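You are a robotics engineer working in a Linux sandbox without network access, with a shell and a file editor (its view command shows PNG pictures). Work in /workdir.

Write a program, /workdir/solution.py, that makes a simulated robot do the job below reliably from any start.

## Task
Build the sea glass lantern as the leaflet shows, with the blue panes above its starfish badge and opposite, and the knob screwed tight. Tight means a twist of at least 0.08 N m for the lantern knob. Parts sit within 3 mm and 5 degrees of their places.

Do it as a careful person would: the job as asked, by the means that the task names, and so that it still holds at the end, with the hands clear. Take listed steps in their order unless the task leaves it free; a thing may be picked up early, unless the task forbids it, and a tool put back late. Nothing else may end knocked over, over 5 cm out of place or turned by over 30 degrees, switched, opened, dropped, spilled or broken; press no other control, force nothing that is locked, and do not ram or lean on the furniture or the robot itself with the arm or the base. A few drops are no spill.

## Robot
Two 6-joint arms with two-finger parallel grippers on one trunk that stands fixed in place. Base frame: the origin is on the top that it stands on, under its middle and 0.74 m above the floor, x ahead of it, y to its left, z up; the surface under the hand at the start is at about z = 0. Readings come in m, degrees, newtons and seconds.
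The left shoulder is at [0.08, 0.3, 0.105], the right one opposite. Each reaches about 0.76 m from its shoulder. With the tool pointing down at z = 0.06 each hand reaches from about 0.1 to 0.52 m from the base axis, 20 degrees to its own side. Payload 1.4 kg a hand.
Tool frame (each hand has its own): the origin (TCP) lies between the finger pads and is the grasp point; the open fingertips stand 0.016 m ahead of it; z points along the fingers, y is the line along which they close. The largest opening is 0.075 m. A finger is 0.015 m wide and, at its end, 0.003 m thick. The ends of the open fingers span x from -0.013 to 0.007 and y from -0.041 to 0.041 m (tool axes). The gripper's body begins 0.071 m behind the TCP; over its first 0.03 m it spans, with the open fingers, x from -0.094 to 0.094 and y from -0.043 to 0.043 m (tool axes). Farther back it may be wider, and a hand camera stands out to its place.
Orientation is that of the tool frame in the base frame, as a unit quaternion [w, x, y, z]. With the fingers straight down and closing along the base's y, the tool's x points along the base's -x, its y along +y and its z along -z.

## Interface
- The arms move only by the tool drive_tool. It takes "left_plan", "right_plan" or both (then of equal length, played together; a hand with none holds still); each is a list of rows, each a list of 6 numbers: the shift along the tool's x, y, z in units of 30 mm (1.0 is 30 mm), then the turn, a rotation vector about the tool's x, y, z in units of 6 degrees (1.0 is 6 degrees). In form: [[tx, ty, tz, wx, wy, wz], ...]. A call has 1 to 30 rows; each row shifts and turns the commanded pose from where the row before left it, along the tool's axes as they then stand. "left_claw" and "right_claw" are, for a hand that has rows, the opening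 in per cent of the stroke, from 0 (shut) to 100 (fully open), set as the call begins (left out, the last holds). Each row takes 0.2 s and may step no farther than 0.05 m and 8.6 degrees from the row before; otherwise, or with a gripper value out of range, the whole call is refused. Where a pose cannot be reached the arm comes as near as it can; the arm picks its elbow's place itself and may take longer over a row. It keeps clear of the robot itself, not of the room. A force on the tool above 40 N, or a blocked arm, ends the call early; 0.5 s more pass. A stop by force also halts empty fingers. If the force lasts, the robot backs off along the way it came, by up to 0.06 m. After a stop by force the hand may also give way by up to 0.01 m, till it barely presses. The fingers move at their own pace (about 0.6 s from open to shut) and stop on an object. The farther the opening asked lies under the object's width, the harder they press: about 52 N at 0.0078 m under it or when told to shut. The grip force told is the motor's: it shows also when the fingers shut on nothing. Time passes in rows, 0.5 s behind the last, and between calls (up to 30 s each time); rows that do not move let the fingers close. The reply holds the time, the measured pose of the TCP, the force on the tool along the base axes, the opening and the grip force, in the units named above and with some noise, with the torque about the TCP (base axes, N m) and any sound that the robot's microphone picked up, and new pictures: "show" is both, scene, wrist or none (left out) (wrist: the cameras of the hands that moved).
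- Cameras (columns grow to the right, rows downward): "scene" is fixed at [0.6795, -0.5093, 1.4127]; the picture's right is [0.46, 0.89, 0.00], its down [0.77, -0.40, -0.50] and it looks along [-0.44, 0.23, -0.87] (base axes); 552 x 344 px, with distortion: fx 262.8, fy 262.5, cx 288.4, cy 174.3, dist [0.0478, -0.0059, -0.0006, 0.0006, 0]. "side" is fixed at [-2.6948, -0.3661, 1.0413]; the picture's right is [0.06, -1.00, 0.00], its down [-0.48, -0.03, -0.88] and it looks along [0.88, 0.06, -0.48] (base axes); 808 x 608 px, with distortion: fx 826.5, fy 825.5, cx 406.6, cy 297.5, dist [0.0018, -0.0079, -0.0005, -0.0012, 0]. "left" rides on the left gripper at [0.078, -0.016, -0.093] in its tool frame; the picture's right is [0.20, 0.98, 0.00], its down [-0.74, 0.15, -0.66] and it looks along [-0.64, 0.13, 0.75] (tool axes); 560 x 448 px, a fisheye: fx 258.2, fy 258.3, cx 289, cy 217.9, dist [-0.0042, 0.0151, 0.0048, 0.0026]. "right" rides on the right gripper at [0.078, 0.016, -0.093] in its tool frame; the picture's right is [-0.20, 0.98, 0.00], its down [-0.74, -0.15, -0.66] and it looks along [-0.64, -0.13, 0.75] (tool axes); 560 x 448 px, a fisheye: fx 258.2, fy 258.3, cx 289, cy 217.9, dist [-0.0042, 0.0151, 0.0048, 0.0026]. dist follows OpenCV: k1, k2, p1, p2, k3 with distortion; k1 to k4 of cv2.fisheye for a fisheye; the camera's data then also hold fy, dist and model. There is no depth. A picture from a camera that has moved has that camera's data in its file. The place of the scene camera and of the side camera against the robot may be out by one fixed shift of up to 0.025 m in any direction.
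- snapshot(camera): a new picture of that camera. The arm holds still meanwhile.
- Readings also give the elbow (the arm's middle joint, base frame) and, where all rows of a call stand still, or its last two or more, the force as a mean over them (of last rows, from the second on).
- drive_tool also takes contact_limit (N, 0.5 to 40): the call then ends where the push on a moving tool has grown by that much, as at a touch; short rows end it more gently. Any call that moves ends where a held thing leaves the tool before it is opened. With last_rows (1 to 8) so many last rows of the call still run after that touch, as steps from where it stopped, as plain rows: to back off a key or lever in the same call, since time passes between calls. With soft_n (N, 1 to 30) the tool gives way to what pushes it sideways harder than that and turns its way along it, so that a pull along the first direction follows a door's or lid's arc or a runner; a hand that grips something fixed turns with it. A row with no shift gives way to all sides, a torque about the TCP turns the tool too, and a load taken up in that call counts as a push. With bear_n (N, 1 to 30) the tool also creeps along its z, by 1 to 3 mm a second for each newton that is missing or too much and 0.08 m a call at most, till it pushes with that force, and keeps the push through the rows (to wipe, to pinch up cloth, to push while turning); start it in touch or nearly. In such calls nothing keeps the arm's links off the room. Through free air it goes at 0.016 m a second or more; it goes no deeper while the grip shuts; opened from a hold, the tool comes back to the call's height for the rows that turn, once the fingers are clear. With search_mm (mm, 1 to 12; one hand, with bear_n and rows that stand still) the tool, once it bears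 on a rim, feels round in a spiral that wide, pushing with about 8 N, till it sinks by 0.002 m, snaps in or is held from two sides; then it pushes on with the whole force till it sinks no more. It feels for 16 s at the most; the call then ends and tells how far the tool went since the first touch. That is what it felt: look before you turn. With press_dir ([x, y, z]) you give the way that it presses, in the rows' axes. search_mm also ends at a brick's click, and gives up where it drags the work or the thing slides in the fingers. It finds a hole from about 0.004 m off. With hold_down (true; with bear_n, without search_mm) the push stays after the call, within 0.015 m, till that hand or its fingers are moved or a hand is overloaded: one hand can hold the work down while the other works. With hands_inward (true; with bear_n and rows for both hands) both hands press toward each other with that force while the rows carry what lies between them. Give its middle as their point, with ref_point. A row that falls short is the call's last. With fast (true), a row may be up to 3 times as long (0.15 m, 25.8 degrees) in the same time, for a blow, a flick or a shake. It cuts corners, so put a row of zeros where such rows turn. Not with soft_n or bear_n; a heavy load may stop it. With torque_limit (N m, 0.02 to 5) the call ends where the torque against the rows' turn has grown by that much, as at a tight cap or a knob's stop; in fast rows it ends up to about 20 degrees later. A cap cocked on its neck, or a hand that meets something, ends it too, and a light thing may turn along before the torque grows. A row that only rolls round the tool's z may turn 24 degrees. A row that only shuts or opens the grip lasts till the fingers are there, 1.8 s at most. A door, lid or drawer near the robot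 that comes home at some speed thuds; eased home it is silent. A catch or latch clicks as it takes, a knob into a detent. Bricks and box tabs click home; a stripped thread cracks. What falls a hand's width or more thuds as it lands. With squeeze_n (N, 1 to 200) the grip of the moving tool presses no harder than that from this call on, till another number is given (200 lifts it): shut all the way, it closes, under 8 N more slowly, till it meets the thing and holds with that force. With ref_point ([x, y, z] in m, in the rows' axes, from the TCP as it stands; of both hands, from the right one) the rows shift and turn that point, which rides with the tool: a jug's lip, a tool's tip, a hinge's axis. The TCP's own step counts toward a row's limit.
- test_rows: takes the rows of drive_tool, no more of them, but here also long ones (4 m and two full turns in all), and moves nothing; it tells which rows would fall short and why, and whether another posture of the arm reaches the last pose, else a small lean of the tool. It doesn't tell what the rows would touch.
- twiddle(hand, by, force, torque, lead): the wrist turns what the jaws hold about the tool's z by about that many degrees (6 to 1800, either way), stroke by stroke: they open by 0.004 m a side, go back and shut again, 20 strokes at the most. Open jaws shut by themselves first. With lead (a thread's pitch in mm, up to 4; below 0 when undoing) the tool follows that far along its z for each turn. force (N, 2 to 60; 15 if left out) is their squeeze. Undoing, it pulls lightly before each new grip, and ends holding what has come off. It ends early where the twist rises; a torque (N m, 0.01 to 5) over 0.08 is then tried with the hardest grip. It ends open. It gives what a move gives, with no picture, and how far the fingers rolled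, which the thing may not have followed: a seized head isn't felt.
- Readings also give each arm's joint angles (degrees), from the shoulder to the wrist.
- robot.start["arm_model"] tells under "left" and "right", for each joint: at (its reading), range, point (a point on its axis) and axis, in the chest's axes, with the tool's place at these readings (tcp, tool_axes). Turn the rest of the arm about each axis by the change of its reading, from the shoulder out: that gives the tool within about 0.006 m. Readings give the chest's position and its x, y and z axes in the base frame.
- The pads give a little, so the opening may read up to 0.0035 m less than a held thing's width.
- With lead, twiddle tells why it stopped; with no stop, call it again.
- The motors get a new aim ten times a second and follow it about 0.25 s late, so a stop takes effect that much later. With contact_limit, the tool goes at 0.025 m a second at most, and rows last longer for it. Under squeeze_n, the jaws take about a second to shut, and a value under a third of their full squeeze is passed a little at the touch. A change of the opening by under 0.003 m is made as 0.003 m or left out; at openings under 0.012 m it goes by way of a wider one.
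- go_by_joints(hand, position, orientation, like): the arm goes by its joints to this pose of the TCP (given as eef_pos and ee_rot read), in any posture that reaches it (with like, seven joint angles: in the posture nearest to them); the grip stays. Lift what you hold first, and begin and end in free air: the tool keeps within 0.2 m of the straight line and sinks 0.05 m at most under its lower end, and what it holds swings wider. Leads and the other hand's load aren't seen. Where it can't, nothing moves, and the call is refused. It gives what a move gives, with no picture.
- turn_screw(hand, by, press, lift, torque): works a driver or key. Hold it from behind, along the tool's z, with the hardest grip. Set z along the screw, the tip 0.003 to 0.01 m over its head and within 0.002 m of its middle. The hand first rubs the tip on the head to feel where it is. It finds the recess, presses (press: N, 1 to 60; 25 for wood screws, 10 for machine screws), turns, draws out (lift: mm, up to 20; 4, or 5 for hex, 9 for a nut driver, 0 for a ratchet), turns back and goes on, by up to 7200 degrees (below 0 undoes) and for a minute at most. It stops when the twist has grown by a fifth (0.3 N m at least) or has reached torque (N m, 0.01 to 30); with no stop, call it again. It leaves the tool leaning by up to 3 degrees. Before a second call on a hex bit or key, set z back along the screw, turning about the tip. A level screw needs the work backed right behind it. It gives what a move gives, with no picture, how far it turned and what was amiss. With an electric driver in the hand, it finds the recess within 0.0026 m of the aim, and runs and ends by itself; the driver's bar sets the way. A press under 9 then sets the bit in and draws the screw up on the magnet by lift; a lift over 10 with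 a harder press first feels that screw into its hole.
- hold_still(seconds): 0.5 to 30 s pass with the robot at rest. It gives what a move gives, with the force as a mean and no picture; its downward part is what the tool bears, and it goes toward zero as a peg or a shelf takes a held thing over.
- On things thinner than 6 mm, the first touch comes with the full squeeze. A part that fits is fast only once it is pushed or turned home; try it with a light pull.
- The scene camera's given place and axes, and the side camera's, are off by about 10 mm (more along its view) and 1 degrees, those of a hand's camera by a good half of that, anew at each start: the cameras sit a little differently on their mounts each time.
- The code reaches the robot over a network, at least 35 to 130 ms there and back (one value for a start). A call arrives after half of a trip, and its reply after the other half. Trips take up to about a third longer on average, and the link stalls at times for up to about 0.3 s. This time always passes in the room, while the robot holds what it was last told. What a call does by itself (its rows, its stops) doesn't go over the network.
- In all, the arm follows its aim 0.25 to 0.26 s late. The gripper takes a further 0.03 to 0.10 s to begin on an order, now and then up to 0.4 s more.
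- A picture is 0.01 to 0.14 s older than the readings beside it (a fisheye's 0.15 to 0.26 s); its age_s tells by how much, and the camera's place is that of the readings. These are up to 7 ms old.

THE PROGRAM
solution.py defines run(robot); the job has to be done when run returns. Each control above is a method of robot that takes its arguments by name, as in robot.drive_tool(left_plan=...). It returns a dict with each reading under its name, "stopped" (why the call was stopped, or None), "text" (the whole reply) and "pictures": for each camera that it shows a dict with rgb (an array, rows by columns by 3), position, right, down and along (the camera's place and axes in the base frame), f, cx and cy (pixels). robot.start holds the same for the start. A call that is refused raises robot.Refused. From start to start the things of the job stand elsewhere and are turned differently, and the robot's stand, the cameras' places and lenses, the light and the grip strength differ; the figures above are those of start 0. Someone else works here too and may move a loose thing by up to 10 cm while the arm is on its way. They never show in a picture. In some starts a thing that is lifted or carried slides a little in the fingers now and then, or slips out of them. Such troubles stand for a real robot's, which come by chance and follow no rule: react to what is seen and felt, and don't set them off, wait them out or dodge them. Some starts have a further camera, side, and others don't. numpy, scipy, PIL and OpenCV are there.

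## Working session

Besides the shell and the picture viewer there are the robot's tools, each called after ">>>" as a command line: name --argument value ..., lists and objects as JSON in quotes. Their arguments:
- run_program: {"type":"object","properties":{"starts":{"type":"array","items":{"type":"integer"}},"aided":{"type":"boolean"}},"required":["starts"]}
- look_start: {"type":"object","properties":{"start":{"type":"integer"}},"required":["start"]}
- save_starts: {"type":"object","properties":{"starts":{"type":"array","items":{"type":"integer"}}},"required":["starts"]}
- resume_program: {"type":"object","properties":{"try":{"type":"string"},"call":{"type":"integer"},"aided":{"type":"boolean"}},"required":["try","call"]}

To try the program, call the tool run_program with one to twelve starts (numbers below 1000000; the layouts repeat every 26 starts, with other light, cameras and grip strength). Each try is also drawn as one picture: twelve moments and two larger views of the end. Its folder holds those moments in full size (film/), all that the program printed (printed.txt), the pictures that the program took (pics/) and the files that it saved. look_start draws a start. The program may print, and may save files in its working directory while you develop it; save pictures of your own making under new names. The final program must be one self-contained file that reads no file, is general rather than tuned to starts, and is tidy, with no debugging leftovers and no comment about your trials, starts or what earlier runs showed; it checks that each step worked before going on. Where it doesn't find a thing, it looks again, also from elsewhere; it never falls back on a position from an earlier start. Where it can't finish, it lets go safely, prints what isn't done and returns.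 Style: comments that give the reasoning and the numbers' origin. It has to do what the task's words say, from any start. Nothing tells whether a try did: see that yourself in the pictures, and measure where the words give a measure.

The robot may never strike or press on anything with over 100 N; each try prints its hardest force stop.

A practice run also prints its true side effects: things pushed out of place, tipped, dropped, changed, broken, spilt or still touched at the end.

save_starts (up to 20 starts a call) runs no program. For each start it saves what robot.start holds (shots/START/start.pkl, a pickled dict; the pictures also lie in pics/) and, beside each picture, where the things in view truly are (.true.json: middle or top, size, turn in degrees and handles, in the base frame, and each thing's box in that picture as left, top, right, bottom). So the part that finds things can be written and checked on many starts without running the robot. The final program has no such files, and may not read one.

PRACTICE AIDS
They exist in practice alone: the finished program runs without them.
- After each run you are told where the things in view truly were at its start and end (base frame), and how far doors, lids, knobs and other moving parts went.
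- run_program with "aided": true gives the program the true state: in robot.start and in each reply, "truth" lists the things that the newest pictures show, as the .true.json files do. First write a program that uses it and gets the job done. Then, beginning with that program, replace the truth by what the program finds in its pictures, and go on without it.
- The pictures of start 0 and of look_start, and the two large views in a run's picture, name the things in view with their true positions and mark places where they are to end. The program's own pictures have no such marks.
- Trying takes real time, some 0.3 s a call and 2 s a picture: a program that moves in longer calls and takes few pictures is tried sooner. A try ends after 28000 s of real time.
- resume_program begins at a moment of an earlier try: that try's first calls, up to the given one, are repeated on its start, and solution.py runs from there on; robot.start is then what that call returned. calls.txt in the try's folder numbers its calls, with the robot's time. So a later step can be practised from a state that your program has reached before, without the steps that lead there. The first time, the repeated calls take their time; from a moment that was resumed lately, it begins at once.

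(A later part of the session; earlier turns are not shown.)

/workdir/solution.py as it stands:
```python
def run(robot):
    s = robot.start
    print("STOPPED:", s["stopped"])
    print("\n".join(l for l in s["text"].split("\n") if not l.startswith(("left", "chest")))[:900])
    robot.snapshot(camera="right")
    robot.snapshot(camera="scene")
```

>>> resume_program --try "040_start1111" --call 25

```text
start 1111: the program ran to its end; ended at 82 s after 2 calls; force stops 0; side effects: none; picture: runs/042_start1111/film.png
truly, at the start (base frame, m): lantern post middle [0.587, -0.454, 0.069], turned -45.0 degrees; lantern post middle [0.626, -0.414, 0.069], turned -45.0 degrees; lantern post middle [0.666, -0.375, 0.069], turned -45.0 degrees; lantern post middle [0.706, -0.335, 0.069], turned -45.0 degrees; blue mosaic pane middle [0.253, 0.117, 0.055], turned -45.0 degrees; green mosaic pane middle [0.134, -0.001, 0.055], turned -45.0 degrees; green mosaic pane middle [0.214, 0.078, 0.055], turned -45.0 degrees; blue mosaic pane middle [0.174, 0.038, 0.055], turned -45.0 degrees; brass candle holder middle [0.261, -0.094, 0.019], turned -131.0 degrees; battery candle middle [0.185, -0.172, 0.019], turned -43.0 degrees; lantern top frame middle [0.329, 0.013, 0.013], turned 133.0 degrees; lantern roof middle [0.516, -0.307, 0.039], turned 136.0 degrees; lantern knob middle [0.394, -0.408, 0.016], turned -12.0 degrees; lantern base middle [0.398, -0.175, 0.019], turned -45.0 degrees; lantern post board middle [0.578, -0.327, 0.012], turned -45.0 degrees; lantern pane board middle [0.246, 0.006, 0.011], turned -45.0 degrees
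truly, at the end (base frame, m): lantern post middle [0.587, -0.454, 0.069], turned -45.0 degrees; lantern post middle [0.626, -0.414, 0.069], turned -45.0 degrees; lantern post middle [0.666, -0.375, 0.069], turned -45.0 degrees; lantern post middle [0.706, -0.335, 0.069], turned -45.0 degrees; blue mosaic pane middle [0.253, 0.117, 0.055], turned -45.0 degrees; green mosaic pane middle [0.134, -0.001, 0.055], turned -45.0 degrees; green mosaic pane middle [0.214, 0.078, 0.055], turned -45.0 degrees; blue mosaic pane middle [0.174, 0.038, 0.055], turned -45.0 degrees; brass candle holder middle [0.298, -0.106, 0.019], turned -140.0 degrees; battery candle middle [0.185, -0.172, 0.019], turned -43.0 degrees; lantern top frame middle [0.329, 0.013, 0.013], turned 133.0 degrees; lantern roof middle [0.516, -0.307, 0.039], turned 136.0 degrees; lantern knob middle [0.394, -0.408, 0.016], turned -12.0 degrees; lantern base middle [0.398, -0.175, 0.019], turned -45.0 degrees; lantern pane board middle [0.246, 0.006, 0.011], turned -45.0 degrees; lantern leaflet middle [0.65, -0.028, 0.133], turned -46.0 degrees
STOPPED: stopped in row 6 (right hand): the held thing left the tool; the commanded pose is now the measured one
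time: 81.7
right_eef_pos: [0.3544, -0.1414, 0.092]
right_ee_rot: [-0.002, -0.222, 0.975, 0.009]
right_ft_force: [-0.6, -0.7, -0.1]
right_torque: [0.0, 0.0, 0.01]
right_grip_width: 0.016
right_gripper_force: 0.0
right_joint angles: [27.6, 23.7, 0.0, 83.3, 72.9, 89.0, 1.9]
right_elbow: [0.172, -0.242, 0.347]
right joints allow a turn about the tool's z of: [120.0, -120.0]
stopped in row 6 (right hand): the held thing left the tool; the commanded pose is now the measured one
```

>>> resume_program --try "040_start1102" --call 296

```text
start 1102: the program ran to its end; ended at 653 s after 2 calls; force stops 0; side effects: none; picture: runs/043_start1102/film.png
truly, at the start (base frame, m): lantern post middle [0.587, -0.454, 0.069], turned -45.0 degrees; lantern post middle [0.626, -0.414, 0.069], turned -45.0 degrees; lantern post middle [0.666, -0.375, 0.069], turned -45.0 degrees; lantern post middle [0.706, -0.335, 0.069], turned -45.0 degrees; blue mosaic pane middle [0.253, 0.117, 0.055], turned -45.0 degrees; green mosaic pane middle [0.134, -0.001, 0.055], turned -45.0 degrees; green mosaic pane middle [0.214, 0.078, 0.055], turned -45.0 degrees; blue mosaic pane middle [0.174, 0.038, 0.055], turned -45.0 degrees; brass candle holder middle [0.209, -0.063, 0.019], turned -45.0 degrees; battery candle middle [0.26, -0.115, 0.037], turned -45.0 degrees; lantern top frame middle [0.303, -0.006, 0.013], turned 132.0 degrees; lantern roof middle [0.576, -0.265, 0.039], turned -45.0 degrees; lantern knob middle [0.407, -0.398, 0.016], turned -76.0 degrees; lantern base middle [0.398, -0.175, 0.019], turned -45.0 degrees; lantern post board middle [0.578, -0.327, 0.012], turned -45.0 degrees; lantern pane board middle [0.246, 0.006, 0.011], turned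 -45.0 degrees
truly, at the end (base frame, m): lantern post middle [0.33, -0.175, 0.075], turned 45.0 degrees; lantern post middle [0.398, -0.243, 0.075], turned 45.0 degrees; lantern post middle [0.398, -0.107, 0.075], turned 45.0 degrees; lantern post middle [0.466, -0.175, 0.075], turned 45.0 degrees; blue mosaic pane middle [0.365, -0.209, 0.079], turned 135.0 degrees; green mosaic pane middle [0.432, -0.209, 0.079], turned -135.0 degrees; green mosaic pane middle [0.364, -0.14, 0.079], turned -135.0 degrees; blue mosaic pane middle [0.433, -0.141, 0.079], turned 135.0 degrees; battery candle middle [0.397, -0.175, 0.065], turned -61.0 degrees; lantern top frame middle [0.398, -0.175, 0.132], turned 135.0 degrees; lantern roof middle [0.548, -0.286, 0.039], turned -53.0 degrees; lantern knob middle [0.407, -0.398, 0.016], turned -76.0 degrees; lantern post board middle [0.579, -0.327, 0.012], turned -45.0 degrees; lantern base middle [0.398, -0.175, 0.019], turned -45.0 degrees; lantern pane board middle [0.246, 0.006, 0.011], turned -45.0 degrees; lantern leaflet middle [0.568, 0.042, 0.133], turned -48.0 degrees
STOPPED: stopped in row 5 (right hand): the held thing left the tool; the commanded pose is now the measured one
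time: 652.6
right_eef_pos: [0.5136, -0.3056, 0.1739]
right_ee_rot: [0.235, -0.191, 0.953, 0.003]
right_ft_force: [-1.4, 0.5, -1.9]
right_torque: [0.0, -0.01, -0.02]
right_grip_width: 0.0
right_gripper_force: 42.0
right_joint angles: [-0.8, 26.9, 0.0, 61.5, 65.1, 84.2, -22.0]
right_elbow: [0.199, -0.3021, 0.341]
right joints allow a turn about the tool's z of: [140.0, -90.0]
stopped in row 5 (right hand): the held thing left the tool; the commanded pose is now the measured one
```

>>> resume_program --try "040_start1117" --call 403

```text
start 1117: the program ran to its end; ended at 902 s after 2 calls; force stops 0; side effects: none; picture: runs/044_start1117/film.png
truly, at the start (base frame, m): lantern post middle [0.587, -0.454, 0.069], turned -45.0 degrees; lantern post middle [0.626, -0.414, 0.069], turned -45.0 degrees; lantern post middle [0.666, -0.375, 0.069], turned -45.0 degrees; lantern post middle [0.706, -0.335, 0.069], turned -45.0 degrees; blue mosaic pane middle [0.253, 0.117, 0.055], turned -45.0 degrees; green mosaic pane middle [0.134, -0.001, 0.055], turned -45.0 degrees; green mosaic pane middle [0.214, 0.078, 0.055], turned -45.0 degrees; blue mosaic pane middle [0.174, 0.038, 0.055], turned -45.0 degrees; brass candle holder middle [0.22, -0.049, 0.019], turned 143.0 degrees; battery candle middle [0.193, -0.178, 0.019], turned 139.0 degrees; lantern top frame middle [0.319, -0.004, 0.013], turned -45.0 degrees; lantern roof middle [0.611, -0.284, 0.039], turned -132.0 degrees; lantern knob middle [0.464, -0.301, 0.024], turned 22.0 degrees; lantern base middle [0.398, -0.175, 0.019], turned -45.0 degrees; lantern post board middle [0.578, -0.327, 0.012], turned -45.0 degrees; lantern pane board middle [0.246, 0.006, 0.011], turned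 -45.0 degrees
truly, at the end (base frame, m): lantern post middle [0.33, -0.175, 0.075], turned 45.0 degrees; lantern post middle [0.398, -0.242, 0.075], turned 45.0 degrees; lantern post middle [0.398, -0.107, 0.075], turned 45.0 degrees; lantern post middle [0.466, -0.175, 0.075], turned 45.0 degrees; blue mosaic pane middle [0.364, -0.208, 0.079], turned 136.0 degrees; green mosaic pane middle [0.432, -0.209, 0.079], turned -135.0 degrees; green mosaic pane middle [0.364, -0.141, 0.079], turned -135.0 degrees; blue mosaic pane middle [0.432, -0.14, 0.079], turned 135.0 degrees; brass candle holder middle [0.398, -0.174, 0.043], turned 110.0 degrees; battery candle middle [0.398, -0.173, 0.065], turned -173.0 degrees; lantern top frame middle [0.399, -0.175, 0.132], turned -45.0 degrees; lantern roof middle [0.399, -0.175, 0.159], turned -135.0 degrees; lantern knob middle [0.514, -0.23, 0.022], turned 10.0 degrees; lantern base middle [0.398, -0.175, 0.019], turned -45.0 degrees; lantern post board middle [0.579, -0.327, 0.012], turned -45.0 degrees; lantern pane board middle [0.246, 0.006, 0.011], turned -45.0 degrees
STOPPED: stopped in row 4 (right hand): the held thing left the tool; the commanded pose is now the measured one
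time: 902.0
right_eef_pos: [0.4804, -0.2766, 0.1388]
right_ee_rot: [0.301, -0.391, 0.868, 0.062]
right_ft_force: [2.0, 0.0, -0.6]
right_torque: [0.01, -0.07, 0.03]
right_grip_width: 0.0072
right_gripper_force: 0.0
right_joint angles: [-0.9, 12.0, 0.0, 91.9, 46.1, 69.5, -43.8]
right_elbow: [0.1349, -0.3008, 0.3629]
right joints allow a turn about the tool's z of: [170.0, -70.0]
stopped in row 4 (right hand): the held thing left the tool; the commanded pose is now the measured one
```

>>> resume_program --try "040_start1126" --call 349

```text
start 1126: the program ran to its end; ended at 792 s after 2 calls; force stops 1, the hardest at 40 N; side effects: lantern knob is still touched; picture: runs/045_start1126/film.png
truly, at the start (base frame, m): lantern post middle [0.603, -0.468, 0.069], turned -43.0 degrees; lantern post middle [0.641, -0.427, 0.069], turned -43.0 degrees; lantern post middle [0.679, -0.386, 0.069], turned -43.0 degrees; lantern post middle [0.717, -0.345, 0.069], turned -43.0 degrees; blue mosaic pane middle [0.253, 0.117, 0.055], turned -45.0 degrees; green mosaic pane middle [0.134, -0.001, 0.055], turned -45.0 degrees; green mosaic pane middle [0.214, 0.078, 0.055], turned -45.0 degrees; blue mosaic pane middle [0.174, 0.038, 0.055], turned -45.0 degrees; brass candle holder middle [0.189, -0.084, 0.019], turned 118.0 degrees; battery candle middle [0.291, -0.105, 0.037], turned 138.0 degrees; lantern top frame middle [0.319, -0.004, 0.013], turned -45.0 degrees; lantern roof middle [0.585, -0.28, 0.039], turned -43.0 degrees; lantern knob middle [0.506, -0.386, 0.024], turned 124.0 degrees; lantern base middle [0.398, -0.175, 0.019], turned -45.0 degrees; lantern post board middle [0.59, -0.342, 0.012], turned -43.0 degrees; blue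 glass chamber middle [0.462, -0.359, -0.144], turned -20.0 degrees
truly, at the end (base frame, m): lantern post middle [0.33, -0.175, 0.075], turned 45.0 degrees; lantern post middle [0.398, -0.243, 0.075], turned 45.0 degrees; lantern post middle [0.398, -0.107, 0.075], turned 45.0 degrees; lantern post middle [0.466, -0.175, 0.075], turned 45.0 degrees; blue mosaic pane middle [0.364, -0.209, 0.079], turned 135.0 degrees; green mosaic pane middle [0.432, -0.208, 0.079], turned -134.0 degrees; green mosaic pane middle [0.364, -0.141, 0.079], turned -134.0 degrees; blue mosaic pane middle [0.432, -0.141, 0.079], turned 136.0 degrees; brass candle holder middle [0.397, -0.174, 0.043], turned 149.0 degrees; battery candle middle [0.397, -0.174, 0.065], turned 50.0 degrees; lantern top frame middle [0.398, -0.175, 0.132], turned -44.0 degrees; lantern roof middle [0.398, -0.175, 0.163], turned -43.0 degrees; lantern knob middle [0.397, -0.175, 0.204], turned -154.0 degrees; lantern base middle [0.398, -0.175, 0.019], turned -45.0 degrees; lantern leaflet middle [0.594, -0.003, 0.133], turned -44.0 degrees; lantern pane board middle [0.246, 0.005, 0.011], turned -45.0 degrees
STOPPED: stopped in row 9 (right hand): the force on the tool passed its limit at 40 N (the readings are from after the stop); the commanded pose is now the measured one
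time: 792.3
right_eef_pos: [0.3992, -0.176, 0.2108]
right_ee_rot: [0.245, -0.338, 0.905, 0.076]
right_ft_force: [-3.0, -0.6, -0.6]
right_mean force: [2.08, -1.12, 9.85]
right_torque: [0.01, -0.07, -0.06]
right_grip_width: 0.027
right_gripper_force: 26.0
right_joint angles: [18.1, 4.7, 0.0, 82.0, 65.0, 80.4, -20.5]
right_elbow: [0.0998, -0.287, 0.3679]
right joints allow a turn about the tool's z of: [140.0, -100.0]
stops so far: 1, the hardest at 40 N
stopped in row 9 (right hand): the force on the tool passed its limit at 40 N (the readings are from after the stop); the commanded pose is now the measured one
```

>>> resume_program --try "040_start1135" --call 310

```text
start 1135: the program ran to its end; ended at 688 s after 2 calls; force stops 0; side effects: none; picture: runs/046_start1135/film.png
truly, at the start (base frame, m): lantern post middle [0.587, -0.454, 0.069], turned -45.0 degrees; lantern post middle [0.626, -0.414, 0.069], turned -45.0 degrees; lantern post middle [0.666, -0.375, 0.069], turned -45.0 degrees; lantern post middle [0.706, -0.335, 0.069], turned -45.0 degrees; blue mosaic pane middle [0.253, 0.117, 0.055], turned -45.0 degrees; green mosaic pane middle [0.134, -0.001, 0.055], turned -45.0 degrees; green mosaic pane middle [0.214, 0.078, 0.055], turned -45.0 degrees; blue mosaic pane middle [0.174, 0.038, 0.055], turned -45.0 degrees; brass candle holder middle [0.209, -0.063, 0.019], turned -45.0 degrees; battery candle middle [0.26, -0.115, 0.037], turned -45.0 degrees; lantern top frame middle [0.337, -0.013, 0.013], turned -49.0 degrees; lantern roof middle [0.6, -0.283, 0.039], turned -41.0 degrees; lantern knob middle [0.445, -0.319, 0.024], turned -20.0 degrees; lantern base middle [0.398, -0.175, 0.019], turned -45.0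 degrees; lantern post board middle [0.578, -0.327, 0.012], turned -45.0 degrees; lantern pane board middle [0.246, 0.006, 0.011], turned -45.0 degrees
truly, at the end (base frame, m): lantern post middle [0.33, -0.175, 0.075], turned 45.0 degrees; lantern post middle [0.398, -0.243, 0.075], turned 45.0 degrees; lantern post middle [0.398, -0.107, 0.075], turned 45.0 degrees; lantern post middle [0.466, -0.174, 0.075], turned 45.0 degrees; blue mosaic pane middle [0.365, -0.209, 0.079], turned 135.0 degrees; green mosaic pane middle [0.433, -0.208, 0.079], turned -135.0 degrees; green mosaic pane middle [0.364, -0.14, 0.079], turned -135.0 degrees; blue mosaic pane middle [0.433, -0.141, 0.079], turned 135.0 degrees; brass candle holder middle [0.398, -0.175, 0.043], turned 6.0 degrees; battery candle middle [0.397, -0.175, 0.065], turned -129.0 degrees; lantern top frame middle [0.399, -0.175, 0.132], turned -45.0 degrees; lantern roof middle [0.399, -0.174, 0.159], turned -45.0 degrees; lantern knob middle [0.395, -0.449, 0.014], turned -177.0 degrees; lantern post board middle [0.579, -0.327, 0.012], turned -45.0 degrees; lantern base middle [0.398, -0.175, 0.019], turned -45.0 degrees; lantern pane board middle [0.246, 0.005, 0.011], turned -45.0 degrees
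STOPPED: stopped in row 4 (right hand): the held thing left the tool; the commanded pose is now the measured one
time: 688.0
right_eef_pos: [0.4442, -0.4017, 0.1424]
right_ee_rot: [0.305, -0.06, 0.948, -0.063]
right_ft_force: [-0.8, 0.3, 0.2]
right_torque: [0.0, -0.03, 0.02]
right_grip_width: 0.0
right_gripper_force: 0.1
right_joint angles: [-14.1, 3.6, 0.0, 101.7, 38.6, 86.4, -20.1]
right_elbow: [0.0961, -0.3089, 0.369]
right joints allow a turn about the tool's z of: [140.0, -100.0]
stopped in row 4 (right hand): the held thing left the tool; the commanded pose is now the measured one
```

```bash
cd /workdir && cp final_v2.py solution.py
ls runs/0[23]*/log.txt | wc -l; grep -H "slipped out" runs/0[23]*/log.txt | grep TROUBLE | sed 's/runs.//;s/.log.txt:TROUBLE the//;s/ slipped.*//' | tr '\n' ';'; echo; for f in $(grep -l "pane slipped" runs/0[23]*/log.txt); do echo $f; grep -A400 "pane slipped" $f | grep -E "^refind .*pane|GAVE|DONE" | head -2; done
```

```text
125
021_start36 candle holder;025_start143 top frame;025_start155 top frame;025_start155 top frame;026_start139 post;028_start20 candle holder;028_start20 blue pane;028_start21 roof;029_start156 knob;029_start157 candle holder;029_start157 post;029_start169 top frame;030_start1 candle holder;030_start1 post;030_start1 post;030_start1 top frame;030_start1 knob;030_start12 candle;030_start12 post;030_start12 post;030_start12 top frame;030_start12 knob;030_start13 candle holder;030_start13 post;030_start13 post;030_start13 post;030_start15 candle;030_start15 post;030_start15 post;030_start15 top frame;030_start17 candle;030_start17 post;030_start17 post;030_start17 roof;030_start17 knob;030_start2 candle holder;030_start2 post;030_start2 post;030_start2 roof;030_start24 candle holder;030_start24 post;030_start24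 post;030_start24 top frame;030_start24 knob;030_start5 candle;030_start5 post;030_start5 post;030_start5 top frame;030_start5 roof;030_start5 knob;030_start6 candle holder;030_start6 post;030_start6 post;030_start6 roof;030_start6 knob;030_start7 candle holder;030_start8 candle holder;030_start9 candle;030_start9 post;030_start9 post;030_start9 roof;030_start9 knob;031_start185 candle holder;031_start185 post;031_start186 post;031_start186 post;031_start186 post;031_start186 top frame;031_start186 knob;031_start192 candle holder;031_start192 post;031_start192 post;031_start192 post;031_start192 top frame;031_start192 knob;031_start193 candle holder;031_start193 post;031_start193 post;031_start193 post;031_start196 candle holder;031_start196 post;031_start196 post;031_start196 post;031_start196 top frame;031_start196 knob;031_start198 candle holder;031_start198 post;031_start198 post;031_start198 post;031_start198 top frame;031_start198 knob;031_start200 candle holder;031_start200 post;031_start200 post;031_start200 post;031_start201 candle holder;031_start201 post;031_start201 post;031_start201 post;031_start201 top frame;031_start201 knob;031_start202 candle holder;031_start202 post;031_start202 post;031_start202 post;031_start202 top frame;031_start203 candle holder;031_start203 post;031_start203 post;031_start203 post;031_start203 top frame;031_start203 knob;031_start204 candle holder;031_start204 post;031_start204 post;031_start204 post;031_start204 top frame;031_start204 knob;031_start207 candle holder;032_start233 top frame;033_start216 post;
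runs/028_start20/log.txt
refind blue pane moved 266.2 tilt 96
refind blue pane moved 2.2 tilt 90
```

>>> run_program --starts '[1144,1145,1147,1148,1150,1151,1153,1156,1159,1162,1164,1167]'

```text
start 1144: the program ran to its end; ended at 1105 s after 483 calls; force stops 0; side effects: none; picture: runs/047_start1144/film.png
truly, at the start (base frame, m): lantern post middle [0.587, -0.454, 0.069], turned -45.0 degrees; lantern post middle [0.626, -0.414, 0.069], turned -45.0 degrees; lantern post middle [0.666, -0.375, 0.069], turned -45.0 degrees; lantern post middle [0.706, -0.335, 0.069], turned -45.0 degrees; blue mosaic pane middle [0.253, 0.117, 0.055], turned -45.0 degrees; green mosaic pane middle [0.134, -0.001, 0.055], turned -45.0 degrees; green mosaic pane middle [0.214, 0.078, 0.055], turned -45.0 degrees; blue mosaic pane middle [0.174, 0.038, 0.055], turned -45.0 degrees; brass candle holder middle [0.209, -0.063, 0.019], turned -45.0 degrees; battery candle middle [0.26, -0.115, 0.037], turned -45.0 degrees; lantern top frame middle [0.319, -0.004, 0.013], turned -45.0 degrees; lantern roof middle [0.576, -0.265, 0.039], turned -45.0 degrees; lantern knob middle [0.415, -0.378, 0.014], turned -37.0 degrees; lantern base middle [0.398, -0.175, 0.019], turned -45.0 degrees; lantern post board middle [0.578, -0.327, 0.012], turned -45.0 degrees; lantern pane board middle [0.246, 0.006, 0.011], turned -45.0 degrees
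truly, at the end (base frame, m): lantern post middle [0.33, -0.174, 0.075], turned 46.0 degrees; lantern post middle [0.398, -0.242, 0.075], turned 45.0 degrees; lantern post middle [0.398, -0.107, 0.075], turned 45.0 degrees; lantern post middle [0.466, -0.175, 0.075], turned 45.0 degrees; blue mosaic pane middle [0.364, -0.208, 0.079], turned 134.0 degrees; green mosaic pane middle [0.432, -0.209, 0.079], turned -136.0 degrees; green mosaic pane middle [0.365, -0.14, 0.079], turned -136.0 degrees; blue mosaic pane middle [0.433, -0.141, 0.079], turned 134.0 degrees; brass candle holder middle [0.398, -0.175, 0.043], turned 60.0 degrees; battery candle middle [0.397, -0.175, 0.065], turned -148.0 degrees; lantern top frame middle [0.398, -0.175, 0.132], turned -46.0 degrees; lantern roof middle [0.398, -0.175, 0.159], turned -47.0 degrees; lantern knob middle [0.398, -0.175, 0.197], turned 21.0 degrees; lantern base middle [0.398, -0.175, 0.019], turned -45.0 degrees; lantern pane board middle [0.246, 0.006, 0.011], turned -45.0 degrees; lantern post board middle [0.579, -0.327, 0.012], turned -45.0 degrees

start 1145: the program ran to its end; ended at 1104 s after 468 calls; force stops 0; side effects: none; picture: runs/047_start1145/film.png
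truly, at the start (base frame, m): lantern post middle [0.587, -0.454, 0.069], turned -45.0 degrees; lantern post middle [0.626, -0.414, 0.069], turned -45.0 degrees; lantern post middle [0.666, -0.375, 0.069], turned -45.0 degrees; lantern post middle [0.706, -0.335, 0.069], turned -45.0 degrees; blue mosaic pane middle [0.255, 0.122, 0.055], turned -44.0 degrees; green mosaic pane middle [0.138, 0.001, 0.055], turned -44.0 degrees; green mosaic pane middle [0.216, 0.081, 0.055], turned -44.0 degrees; blue mosaic pane middle [0.177, 0.041, 0.055], turned -44.0 degrees; brass candle holder middle [0.213, -0.059, 0.019], turned -44.0 degrees; battery candle middle [0.265, -0.11, 0.037], turned -44.0 degrees; lantern top frame middle [0.322, 0.002, 0.013], turned -44.0 degrees; lantern roof middle [0.576, -0.265, 0.039], turned -45.0 degrees; lantern knob middle [0.5, -0.325, 0.024], turned -1.0 degrees; lantern base middle [0.398, -0.175, 0.019], turned -45.0 degrees; lantern post board middle [0.578, -0.327, 0.012], turned -45.0 degrees; lantern pane board middle [0.249, 0.01, 0.011], turned -44.0 degrees
truly, at the end (base frame, m): lantern post middle [0.33, -0.174, 0.075], turned 45.0 degrees; lantern post middle [0.398, -0.242, 0.075], turned 46.0 degrees; lantern post middle [0.398, -0.107, 0.075], turned 45.0 degrees; lantern post middle [0.466, -0.175, 0.075], turned 45.0 degrees; blue mosaic pane middle [0.364, -0.208, 0.079], turned 134.0 degrees; green mosaic pane middle [0.432, -0.209, 0.079], turned -136.0 degrees; green mosaic pane middle [0.365, -0.14, 0.079], turned -136.0 degrees; blue mosaic pane middle [0.433, -0.141, 0.079], turned 134.0 degrees; lantern top frame middle [0.398, -0.175, 0.132], turned -46.0 degrees; lantern roof middle [0.398,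 -0.175, 0.159], turned -47.0 degrees; lantern knob middle [0.398, -0.175, 0.197], turned 1.0 degrees; lantern base middle [0.398, -0.175, 0.019], turned -45.0 degrees; lantern pane board middle [0.25, 0.01, 0.011], turned -44.0 degrees; lantern leaflet middle [0.555, 0.06, 0.133], turned -45.0 degrees; lantern post board middle [0.579, -0.326, 0.012], turned -45.0 degrees

start 1147: the program ran to its end; ended at 1422 s after 638 calls; force stops 0; side effects: none; picture: runs/047_start1147/film.png
truly, at the start (base frame, m): lantern post middle [0.587, -0.454, 0.069], turned -45.0 degrees; lantern post middle [0.626, -0.414, 0.069], turned -45.0 degrees; lantern post middle [0.666, -0.375, 0.069], turned -45.0 degrees; lantern post middle [0.706, -0.335, 0.069], turned -45.0 degrees; blue mosaic pane middle [0.253, 0.117, 0.055], turned -45.0 degrees; green mosaic pane middle [0.134, -0.001, 0.055], turned -45.0 degrees; green mosaic pane middle [0.214, 0.078, 0.055], turned -45.0 degrees; blue mosaic pane middle [0.174, 0.038, 0.055], turned -45.0 degrees; brass candle holder middle [0.209, -0.063, 0.019], turned -45.0 degrees; battery candle middle [0.207, -0.188, 0.019], turned 141.0 degrees; lantern top frame middle [0.319, -0.004, 0.013], turned -45.0 degrees; lantern roof middle [0.538, -0.315, 0.039], turned 133.0 degrees; lantern knob middle [0.399, -0.407, 0.016], turned -62.0 degrees; lantern base middle [0.398, -0.175, 0.019], turned -45.0 degrees; lantern post board middle [0.578, -0.327, 0.012], turned -45.0 degrees; lantern pane board middle [0.246, 0.006, 0.011], turned -45.0 degrees
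truly, at the end (base frame, m): lantern post middle [0.33, -0.175, 0.075], turned 45.0 degrees; lantern post middle [0.398, -0.243, 0.075], turned 45.0 degrees; lantern post middle [0.398, -0.107, 0.075], turned 45.0 degrees; lantern post middle [0.466, -0.175, 0.075], turned 45.0 degrees; blue mosaic pane middle [0.364, -0.208, 0.079], turned 134.0 degrees; green mosaic pane middle [0.432, -0.209, 0.079], turned -136.0 degrees; green mosaic pane middle [0.365, -0.14, 0.079], turned -136.0 degrees; blue mosaic pane middle [0.433, -0.141, 0.079], turned 134.0 degrees; battery candle middle [0.398, -0.173, 0.065], turned -142.0 degrees; lantern top frame middle [0.398, -0.175, 0.132], turned -46.0 degrees; lantern roof middle [0.398, -0.175, 0.159], turned 133.0 degrees; lantern knob middle [0.398, -0.175, 0.197], turned -118.0 degrees; lantern base middle [0.398, -0.175, 0.019], turned -45.0 degrees; lantern pane board middle [0.247, 0.006, 0.011], turned -45.0 degrees; lantern post board middle [0.579, -0.327, 0.012], turned -45.0 degrees; lantern leaflet middle [0.582, 0.009, 0.133], turned -45.0 degrees

start 1148: the program ran to its end; ended at 1059 s after 449 calls; force stops 0; side effects: none; picture: runs/047_start1148/film.png
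truly, at the start (base frame, m): lantern post middle [0.587, -0.525, 0.069], turned -45.0 degrees; lantern post middle [0.626, -0.485, 0.069], turned -45.0 degrees; lantern post middle [0.666, -0.445, 0.069], turned -45.0 degrees; lantern post middle [0.706, -0.406, 0.069], turned -45.0 degrees; blue mosaic pane middle [0.253, 0.047, 0.055], turned -45.0 degrees; green mosaic pane middle [0.134, -0.072, 0.055], turned -45.0 degrees; green mosaic pane middle [0.214, 0.007, 0.055], turned -45.0 degrees; blue mosaic pane middle [0.174, -0.033, 0.055], turned -45.0 degrees; brass candle holder middle [0.082, -0.084, 0.017], turned -134.0 degrees; battery candle middle [0.247, -0.208, 0.037], turned 53.0 degrees; lantern top frame middle [0.319, -0.074, 0.013], turned -45.0 degrees; lantern roof middle [0.576, -0.336, 0.039], turned -45.0 degrees; lantern knob middle [0.455, -0.383, 0.024], turned -170.0 degrees; lantern pane board middle [0.246, -0.065, 0.011], turned -45.0 degrees; lantern leaflet middle [0.567, -0.03, 0.133], turned -46.0 degrees; lantern base middle [0.398, -0.245, 0.019], turned -45.0 degrees
truly, at the end (base frame, m): lantern post middle [0.33, -0.245, 0.075], turned 46.0 degrees; lantern post middle [0.398, -0.313, 0.075], turned 45.0 degrees; lantern post middle [0.398, -0.178, 0.075], turned 45.0 degrees; lantern post middle [0.466, -0.246, 0.075], turned 45.0 degrees; blue mosaic pane middle [0.364, -0.279, 0.079], turned 134.0 degrees; green mosaic pane middle [0.432, -0.28, 0.079], turned -136.0 degrees; green mosaic pane middle [0.365, -0.211, 0.079], turned -136.0 degrees; blue mosaic pane middle [0.432, -0.212, 0.079], turned 134.0 degrees; brass candle holder middle [0.398, -0.245, 0.043], turned 44.0 degrees; battery candle middle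 [0.397, -0.245, 0.065], turned -77.0 degrees; lantern top frame middle [0.398, -0.245, 0.132], turned -46.0 degrees; lantern roof middle [0.398, -0.245, 0.159], turned -47.0 degrees; lantern knob middle [0.398, -0.245, 0.197], turned -180.0 degrees; lantern base middle [0.398, -0.245, 0.019], turned -45.0 degrees; lantern pane board middle [0.246, -0.065, 0.011], turned -45.0 degrees; nautilus plaque middle [0.37, -0.274, -0.147], turned -45.0 degrees

start 1150: the program ran to its end; ended at 1155 s after 511 calls; force stops 0; side effects: none; picture: runs/047_start1150/film.png
truly, at the start (base frame, m): lantern post middle [0.587, -0.454, 0.069], turned -45.0 degrees; lantern post middle [0.626, -0.414, 0.069], turned -45.0 degrees; lantern post middle [0.666, -0.375, 0.069], turned -45.0 degrees; lantern post middle [0.706, -0.335, 0.069], turned -45.0 degrees; blue mosaic pane middle [0.253, 0.117, 0.055], turned -45.0 degrees; green mosaic pane middle [0.134, -0.001, 0.055], turned -45.0 degrees; green mosaic pane middle [0.214, 0.078, 0.055], turned -45.0 degrees; blue mosaic pane middle [0.174, 0.038, 0.055], turned -45.0 degrees; brass candle holder middle [0.209, -0.063, 0.019], turned -45.0 degrees; battery candle middle [0.26, -0.115, 0.037], turned -45.0 degrees; lantern top frame middle [0.319, -0.004, 0.013], turned -45.0 degrees; lantern roof middle [0.613, -0.291, 0.039], turned 35.0 degrees; lantern knob middle [0.43, -0.337, 0.024], turned -19.0 degrees; lantern base middle [0.398, -0.175, 0.019], turned -45.0 degrees; lantern post board middle [0.578, -0.327, 0.012], turned -45.0 degrees; lantern pane board middle [0.246, 0.006, 0.011], turned -45.0 degrees
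truly, at the end (base frame, m): lantern post middle [0.33, -0.174, 0.075], turned 45.0 degrees; lantern post middle [0.398, -0.242, 0.075], turned 45.0 degrees; lantern post middle [0.398, -0.107, 0.075], turned 45.0 degrees; lantern post middle [0.466, -0.175, 0.075], turned 45.0 degrees; blue mosaic pane middle [0.364, -0.208, 0.079], turned 134.0 degrees; green mosaic pane middle [0.432, -0.209, 0.079], turned -136.0 degrees; green mosaic pane middle [0.365, -0.14, 0.079], turned -136.0 degrees; blue mosaic pane middle [0.433, -0.141, 0.079], turned 134.0 degrees; battery candle middle [0.397, -0.174, 0.065], turned -157.0 degrees; lantern top frame middle [0.398, -0.174, 0.132], turned -46.0 degrees; lantern roof middle [0.398, -0.174, 0.159], turned 43.0 degrees; lantern knob middle [0.398, -0.174, 0.197], turned -61.0 degrees; lantern base middle [0.398, -0.175, 0.019], turned -45.0 degrees; lantern pane board middle [0.246, 0.006, 0.011], turned -45.0 degrees; lantern post board middle [0.579, -0.326, 0.012], turned -45.0 degrees; lantern leaflet middle [0.6, 0.004, 0.133], turned -41.0 degrees

start 1151: the program ran to its end; ended at 1093 s after 461 calls; force stops 0; side effects: none; picture: runs/047_start1151/film.png
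truly, at the start (base frame, m): lantern post middle [0.594, -0.456, 0.069], turned -43.0 degrees; lantern post middle [0.632, -0.415, 0.069], turned -43.0 degrees; lantern post middle [0.67, -0.374, 0.069], turned -43.0 degrees; lantern post middle [0.708, -0.333, 0.069], turned -43.0 degrees; blue mosaic pane middle [0.253, 0.117, 0.055], turned -45.0 degrees; green mosaic pane middle [0.134, -0.001, 0.055], turned -45.0 degrees; green mosaic pane middle [0.214, 0.078, 0.055], turned -45.0 degrees; blue mosaic pane middle [0.174, 0.038, 0.055], turned -45.0 degrees; brass candle holder middle [0.209, -0.063, 0.019], turned -45.0 degrees; battery candle middle [0.26, -0.115, 0.037], turned -45.0 degrees; lantern top frame middle [0.337, -0.005, 0.013], turned -143.0 degrees; lantern roof middle [0.576, -0.268, 0.039], turned -43.0 degrees; lantern knob middle [0.481, -0.398, 0.024], turned -79.0 degrees; lantern base middle [0.398, -0.175, 0.019], turned -45.0 degrees; lantern post board middle [0.58, -0.329, 0.012], turned -43.0 degrees; lantern pane board middle [0.246, 0.006, 0.011], turned -45.0 degrees
truly, at the end (base frame, m): lantern post middle [0.33, -0.175, 0.075], turned 45.0 degrees; lantern post middle [0.398, -0.243, 0.075], turned 45.0 degrees; lantern post middle [0.398, -0.107, 0.075], turned 45.0 degrees; lantern post middle [0.466, -0.175, 0.075], turned 45.0 degrees; blue mosaic pane middle [0.364, -0.208, 0.079], turned 134.0 degrees; green mosaic pane middle [0.432, -0.209, 0.079], turned -136.0 degrees; green mosaic pane middle [0.365, -0.14, 0.079], turned -136.0 degrees; blue mosaic pane middle [0.433, -0.141, 0.079], turned 134.0 degrees; battery candle middle [0.398, -0.174, 0.065], turned -151.0 degrees; lantern top frame middle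 [0.398, -0.175, 0.132], turned -136.0 degrees; lantern roof middle [0.398, -0.175, 0.159], turned -47.0 degrees; lantern knob middle [0.398, -0.175, 0.197], turned -136.0 degrees; lantern base middle [0.398, -0.175, 0.019], turned -45.0 degrees; lantern pane board middle [0.245, 0.005, 0.011], turned -45.0 degrees; lantern post board middle [0.581, -0.33, 0.012], turned -43.0 degrees; lantern leaflet middle [0.573, 0.045, 0.133], turned -46.0 degrees

start 1153: the program ran to its end; ended at 1063 s after 457 calls; force stops 0; side effects: none; picture: runs/047_start1153/film.png
truly, at the start (base frame, m): lantern post middle [0.581, -0.444, 0.069], turned -46.0 degrees; lantern post middle [0.621, -0.406, 0.069], turned -46.0 degrees; lantern post middle [0.661, -0.367, 0.069], turned -46.0 degrees; lantern post middle [0.702, -0.328, 0.069], turned -46.0 degrees; blue mosaic pane middle [0.257, 0.115, 0.055], turned -44.0 degrees; green mosaic pane middle [0.141, -0.007, 0.055], turned -44.0 degrees; green mosaic pane middle [0.219, 0.074, 0.055], turned -44.0 degrees; blue mosaic pane middle [0.18, 0.034, 0.055], turned -44.0 degrees; brass candle holder middle [0.217, -0.066, 0.019], turned -44.0 degrees; battery candle middle [0.272, -0.099, 0.037], turned -123.0 degrees; lantern top frame middle [0.326, -0.005, 0.013], turned -44.0 degrees; lantern roof middle [0.574, -0.255, 0.039], turned -46.0 degrees; lantern knob middle [0.502, -0.357, 0.024], turned 81.0 degrees; lantern base middle [0.398, -0.175, 0.019], turned -45.0 degrees; lantern post board middle [0.575, -0.317, 0.012], turned -46.0 degrees; lantern pane board middle [0.253, 0.003, 0.011], turned -44.0 degrees
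truly, at the end (base frame, m): lantern post middle [0.33, -0.174, 0.075], turned 46.0 degrees; lantern post middle [0.398, -0.242, 0.075], turned 45.0 degrees; lantern post middle [0.398, -0.107, 0.075], turned 45.0 degrees; lantern post middle [0.466, -0.175, 0.075], turned 45.0 degrees; blue mosaic pane middle [0.364, -0.208, 0.079], turned 134.0 degrees; green mosaic pane middle [0.432, -0.209, 0.079], turned -136.0 degrees; green mosaic pane middle [0.365, -0.14, 0.079], turned -136.0 degrees; blue mosaic pane middle [0.433, -0.141, 0.079], turned 134.0 degrees; brass candle holder middle [0.397, -0.175, 0.043], turned -42.0 degrees; battery candle middle [0.397, -0.175, 0.065], turned -155.0 degrees; lantern top frame middle [0.398, -0.175, 0.132], turned 134.0 degrees; lantern roof middle [0.398, -0.175, 0.159], turned -47.0 degrees; lantern knob middle [0.398, -0.175, 0.197], turned 116.0 degrees; lantern base middle [0.398, -0.175, 0.019], turned -45.0 degrees; lantern pane board middle [0.253, 0.003, 0.011], turned -44.0 degrees; lantern post board middle [0.575, -0.317, 0.012], turned -46.0 degrees

start 1156: the program ran to its end; ended at 1101 s after 480 calls; force stops 0; side effects: none; picture: runs/047_start1156/film.png
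truly, at the start (base frame, m): lantern post middle [0.587, -0.454, 0.069], turned -45.0 degrees; lantern post middle [0.626, -0.414, 0.069], turned -45.0 degrees; lantern post middle [0.666, -0.375, 0.069], turned -45.0 degrees; lantern post middle [0.706, -0.335, 0.069], turned -45.0 degrees; blue mosaic pane middle [0.253, 0.117, 0.055], turned -45.0 degrees; green mosaic pane middle [0.134, -0.001, 0.055], turned -45.0 degrees; green mosaic pane middle [0.214, 0.078, 0.055], turned -45.0 degrees; blue mosaic pane middle [0.174, 0.038, 0.055], turned -45.0 degrees; brass candle holder middle [0.209, -0.063, 0.019], turned -45.0 degrees; battery candle middle [0.254, -0.135, 0.037], turned 96.0 degrees; lantern top frame middle [0.319, -0.004, 0.013], turned -45.0 degrees; lantern roof middle [0.554, -0.261, 0.039], turned 59.0 degrees; lantern knob middle [0.488, -0.4, 0.024], turned -131.0 degrees; lantern base middle [0.398, -0.175, 0.019], turned -45.0 degrees; lantern post board middle [0.578, -0.327, 0.012], turned -45.0 degrees; lantern pane board middle [0.246, 0.006, 0.011], turned -45.0 degrees
truly, at the end (base frame, m): lantern post middle [0.33, -0.174, 0.075], turned 45.0 degrees; lantern post middle [0.398, -0.242, 0.075], turned 45.0 degrees; lantern post middle [0.398, -0.107, 0.075], turned 45.0 degrees; lantern post middle [0.466, -0.175, 0.075], turned 45.0 degrees; blue mosaic pane middle [0.364, -0.208, 0.079], turned 134.0 degrees; green mosaic pane middle [0.432, -0.209, 0.079], turned -136.0 degrees; green mosaic pane middle [0.365, -0.14, 0.079], turned -136.0 degrees; blue mosaic pane middle [0.433, -0.141, 0.079], turned 134.0 degrees; battery candle middle [0.398, -0.173, 0.065], turned -10.0 degrees; lantern top frame middle [0.398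, -0.175, 0.132], turned -46.0 degrees; lantern roof middle [0.398, -0.175, 0.159], turned 43.0 degrees; lantern knob middle [0.398, -0.175, 0.197], turned -82.0 degrees; lantern base middle [0.398, -0.175, 0.019], turned -45.0 degrees; lantern pane board middle [0.246, 0.006, 0.011], turned -45.0 degrees; lantern post board middle [0.579, -0.327, 0.012], turned -45.0 degrees; lantern leaflet middle [0.647, -0.042, 0.133], turned -44.0 degrees

start 1159: the program ran to its end; ended at 1104 s after 482 calls; force stops 0; side effects: none; picture: runs/047_start1159/film.png
truly, at the start (base frame, m): lantern post middle [0.587, -0.454, 0.069], turned -45.0 degrees; lantern post middle [0.626, -0.414, 0.069], turned -45.0 degrees; lantern post middle [0.666, -0.375, 0.069], turned -45.0 degrees; lantern post middle [0.706, -0.335, 0.069], turned -45.0 degrees; blue mosaic pane middle [0.253, 0.117, 0.055], turned -45.0 degrees; green mosaic pane middle [0.134, -0.001, 0.055], turned -45.0 degrees; green mosaic pane middle [0.214, 0.078, 0.055], turned -45.0 degrees; blue mosaic pane middle [0.174, 0.038, 0.055], turned -45.0 degrees; brass candle holder middle [0.209, -0.063, 0.019], turned -45.0 degrees; battery candle middle [0.26, -0.095, 0.037], turned -50.0 degrees; lantern top frame middle [0.319, -0.004, 0.013], turned -45.0 degrees; lantern roof middle [0.576, -0.265, 0.039], turned -45.0 degrees; lantern knob middle [0.474, -0.325, 0.024], turned -123.0 degrees; lantern base middle [0.398, -0.175, 0.019], turned -45.0 degrees; lantern post board middle [0.578, -0.327, 0.012], turned -45.0 degrees; blue glass chamber middle [0.462, -0.359, -0.144], turned -20.0 degrees
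truly, at the end (base frame, m): lantern post middle [0.33, -0.174, 0.075], turned 45.0 degrees; lantern post middle [0.398, -0.242, 0.075], turned 45.0 degrees; lantern post middle [0.398, -0.107, 0.075], turned 45.0 degrees; lantern post middle [0.466, -0.175, 0.075], turned 45.0 degrees; blue mosaic pane middle [0.364, -0.208, 0.079], turned 134.0 degrees; green mosaic pane middle [0.432, -0.209, 0.079], turned -136.0 degrees; green mosaic pane middle [0.365, -0.14, 0.079], turned -136.0 degrees; blue mosaic pane middle [0.433, -0.141, 0.079], turned 134.0 degrees; brass candle holder middle [0.398, -0.174, 0.043], turned 5.0 degrees; battery candle middle [0.397, -0.173, 0.065], turned -169.0 degrees; lantern top frame middle [0.398, -0.175, 0.132], turned -46.0 degrees; lantern roof middle [0.398, -0.175, 0.159], turned -47.0 degrees; lantern knob middle [0.398, -0.175, 0.197], turned -110.0 degrees; lantern base middle [0.398, -0.175, 0.019], turned -45.0 degrees; lantern pane board middle [0.246, 0.006, 0.011], turned -45.0 degrees; lantern post board middle [0.579, -0.327, 0.012], turned -45.0 degrees

start 1162: the program ran to its end; ended at 1152 s after 495 calls; force stops 0; side effects: none; picture: runs/047_start1162/film.png
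truly, at the start (base frame, m): lantern post middle [0.587, -0.454, 0.069], turned -45.0 degrees; lantern post middle [0.626, -0.414, 0.069], turned -45.0 degrees; lantern post middle [0.666, -0.375, 0.069], turned -45.0 degrees; lantern post middle [0.706, -0.335, 0.069], turned -45.0 degrees; blue mosaic pane middle [0.253, 0.117, 0.055], turned -45.0 degrees; green mosaic pane middle [0.134, -0.001, 0.055], turned -45.0 degrees; green mosaic pane middle [0.214, 0.078, 0.055], turned -45.0 degrees; blue mosaic pane middle [0.174, 0.038, 0.055], turned -45.0 degrees; brass candle holder middle [0.175, -0.097, 0.019], turned 68.0 degrees; battery candle middle [0.26, -0.115, 0.037], turned -45.0 degrees; lantern top frame middle [0.319, -0.004, 0.013], turned -45.0 degrees; lantern roof middle [0.576, -0.265, 0.039], turned -45.0 degrees; lantern knob middle [0.431, -0.334, 0.024], turned -22.0 degrees; lantern base middle [0.398, -0.175, 0.019], turned -45.0 degrees; lantern post board middle [0.578, -0.327, 0.012], turned -45.0 degrees; lantern pane board middle [0.246, 0.006, 0.011], turned -45.0 degrees
truly, at the end (base frame, m): lantern post middle [0.33, -0.174, 0.075], turned 45.0 degrees; lantern post middle [0.398, -0.242, 0.075], turned 45.0 degrees; lantern post middle [0.398, -0.107, 0.075], turned 45.0 degrees; lantern post middle [0.466, -0.175, 0.075], turned 45.0 degrees; blue mosaic pane middle [0.364, -0.208, 0.079], turned 134.0 degrees; green mosaic pane middle [0.432, -0.209, 0.079], turned -136.0 degrees; green mosaic pane middle [0.365, -0.14, 0.079], turned -136.0 degrees; blue mosaic pane middle [0.433, -0.141, 0.079], turned 134.0 degrees; brass candle holder middle [0.398, -0.174, 0.043], turned -8.0 degrees; battery candle middle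 [0.398, -0.173, 0.065], turned -159.0 degrees; lantern top frame middle [0.398, -0.175, 0.132], turned -46.0 degrees; lantern roof middle [0.398, -0.175, 0.159], turned -47.0 degrees; lantern knob middle [0.398, -0.175, 0.197], turned -8.0 degrees; lantern base middle [0.398, -0.175, 0.019], turned -45.0 degrees; lantern pane board middle [0.246, 0.006, 0.011], turned -45.0 degrees; lantern post board middle [0.579, -0.327, 0.012], turned -45.0 degrees
Stopped: the arm fell short of its aim. Not done: tighten the knob

start 1164: the program ran to its end; ended at 1147 s after 505 calls; force stops 0; side effects: none; picture: runs/047_start1164/film.png
truly, at the start (base frame, m): lantern post middle [0.604, -0.468, 0.069], turned -44.0 degrees; lantern post middle [0.642, -0.427, 0.069], turned -44.0 degrees; lantern post middle [0.681, -0.387, 0.069], turned -44.0 degrees; lantern post middle [0.72, -0.346, 0.069], turned -44.0 degrees; blue mosaic pane middle [0.253, 0.117, 0.055], turned -45.0 degrees; green mosaic pane middle [0.134, -0.001, 0.055], turned -45.0 degrees; green mosaic pane middle [0.214, 0.078, 0.055], turned -45.0 degrees; blue mosaic pane middle [0.174, 0.038, 0.055], turned -45.0 degrees; brass candle holder middle [0.209, -0.063, 0.019], turned -45.0 degrees; battery candle middle [0.272, -0.108, 0.037], turned 58.0 degrees; lantern top frame middle [0.319, -0.004, 0.013], turned -45.0 degrees; lantern roof middle [0.583, -0.268, 0.039], turned 71.0 degrees; lantern knob middle [0.494, -0.406, 0.024], turned -14.0 degrees; lantern pane board middle [0.246, 0.006, 0.011], turned -45.0 degrees; lantern leaflet middle [0.605, 0.002, 0.133], turned -46.0 degrees
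truly, at the end (base frame, m): lantern post middle [0.33, -0.175, 0.075], turned 45.0 degrees; lantern post middle [0.398, -0.243, 0.075], turned 45.0 degrees; lantern post middle [0.398, -0.107, 0.075], turned 45.0 degrees; lantern post middle [0.466, -0.175, 0.075], turned 45.0 degrees; blue mosaic pane middle [0.364, -0.208, 0.079], turned 134.0 degrees; green mosaic pane middle [0.432, -0.209, 0.079], turned -136.0 degrees; green mosaic pane middle [0.365, -0.14, 0.079], turned -136.0 degrees; blue mosaic pane middle [0.433, -0.141, 0.079], turned 134.0 degrees; brass candle holder middle [0.399, -0.175, 0.043], turned 74.0 degrees; battery candle middle [0.398, -0.175, 0.065], turned -60.0 degrees; lantern top frame middle [0.398, -0.175, 0.132], turned -46.0 degrees; lantern roof middle [0.398, -0.175, 0.159], turned 43.0 degrees; lantern knob middle [0.398, -0.175, 0.197], turned -55.0 degrees; lantern base middle [0.398, -0.175, 0.019], turned -45.0 degrees; lantern pane board middle [0.246, 0.006, 0.011], turned -45.0 degrees; lantern post board middle [0.593, -0.341, 0.012], turned -44.0 degrees

start 1167: the program ran to its end; ended at 1436 s after 609 calls; force stops 2, the hardest at 44 N; side effects: none; picture: runs/047_start1167/film.png
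truly, at the start (base frame, m): lantern post middle [0.587, -0.454, 0.069], turned -45.0 degrees; lantern post middle [0.626, -0.414, 0.069], turned -45.0 degrees; lantern post middle [0.666, -0.375, 0.069], turned -45.0 degrees; lantern post middle [0.706, -0.335, 0.069], turned -45.0 degrees; blue mosaic pane middle [0.253, 0.117, 0.055], turned -45.0 degrees; green mosaic pane middle [0.134, -0.001, 0.055], turned -45.0 degrees; green mosaic pane middle [0.214, 0.078, 0.055], turned -45.0 degrees; blue mosaic pane middle [0.174, 0.038, 0.055], turned -45.0 degrees; brass candle holder middle [0.209, -0.063, 0.019], turned -45.0 degrees; battery candle middle [0.256, -0.126, 0.037], turned 164.0 degrees; lantern top frame middle [0.319, -0.004, 0.013], turned -45.0 degrees; lantern roof middle [0.576, -0.265, 0.039], turned -45.0 degrees; lantern knob middle [0.455, -0.337, 0.024], turned -7.0 degrees; lantern base middle [0.398, -0.175, 0.019], turned -45.0 degrees; lantern post board middle [0.578, -0.327, 0.012], turned -45.0 degrees; lantern pane board middle [0.246, 0.006, 0.011], turned -45.0 degrees
truly, at the end (base frame, m): lantern post middle [0.33, -0.175, 0.075], turned 46.0 degrees; lantern post middle [0.398, -0.243, 0.075], turned 45.0 degrees; lantern post middle [0.398, -0.107, 0.075], turned 46.0 degrees; lantern post middle [0.466, -0.175, 0.075], turned 45.0 degrees; blue mosaic pane middle [0.364, -0.208, 0.079], turned 134.0 degrees; green mosaic pane middle [0.432, -0.209, 0.079], turned -136.0 degrees; green mosaic pane middle [0.364, -0.141, 0.079], turned -136.0 degrees; blue mosaic pane middle [0.432, -0.141, 0.079], turned 134.0 degrees; brass candle holder middle [0.397, -0.175, 0.043], turned 82.0 degrees; battery candle middle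 [0.397, -0.176, 0.065], turned 140.0 degrees; lantern top frame middle [0.398, -0.175, 0.132], turned -46.0 degrees; lantern roof middle [0.398, -0.175, 0.159], turned -46.0 degrees; lantern knob middle [0.398, -0.175, 0.197], turned -71.0 degrees; lantern base middle [0.398, -0.175, 0.019], turned -45.0 degrees; lantern pane board middle [0.246, 0.006, 0.011], turned -45.0 degrees; lantern leaflet middle [0.619, -0.012, 0.133], turned -43.0 degrees
```

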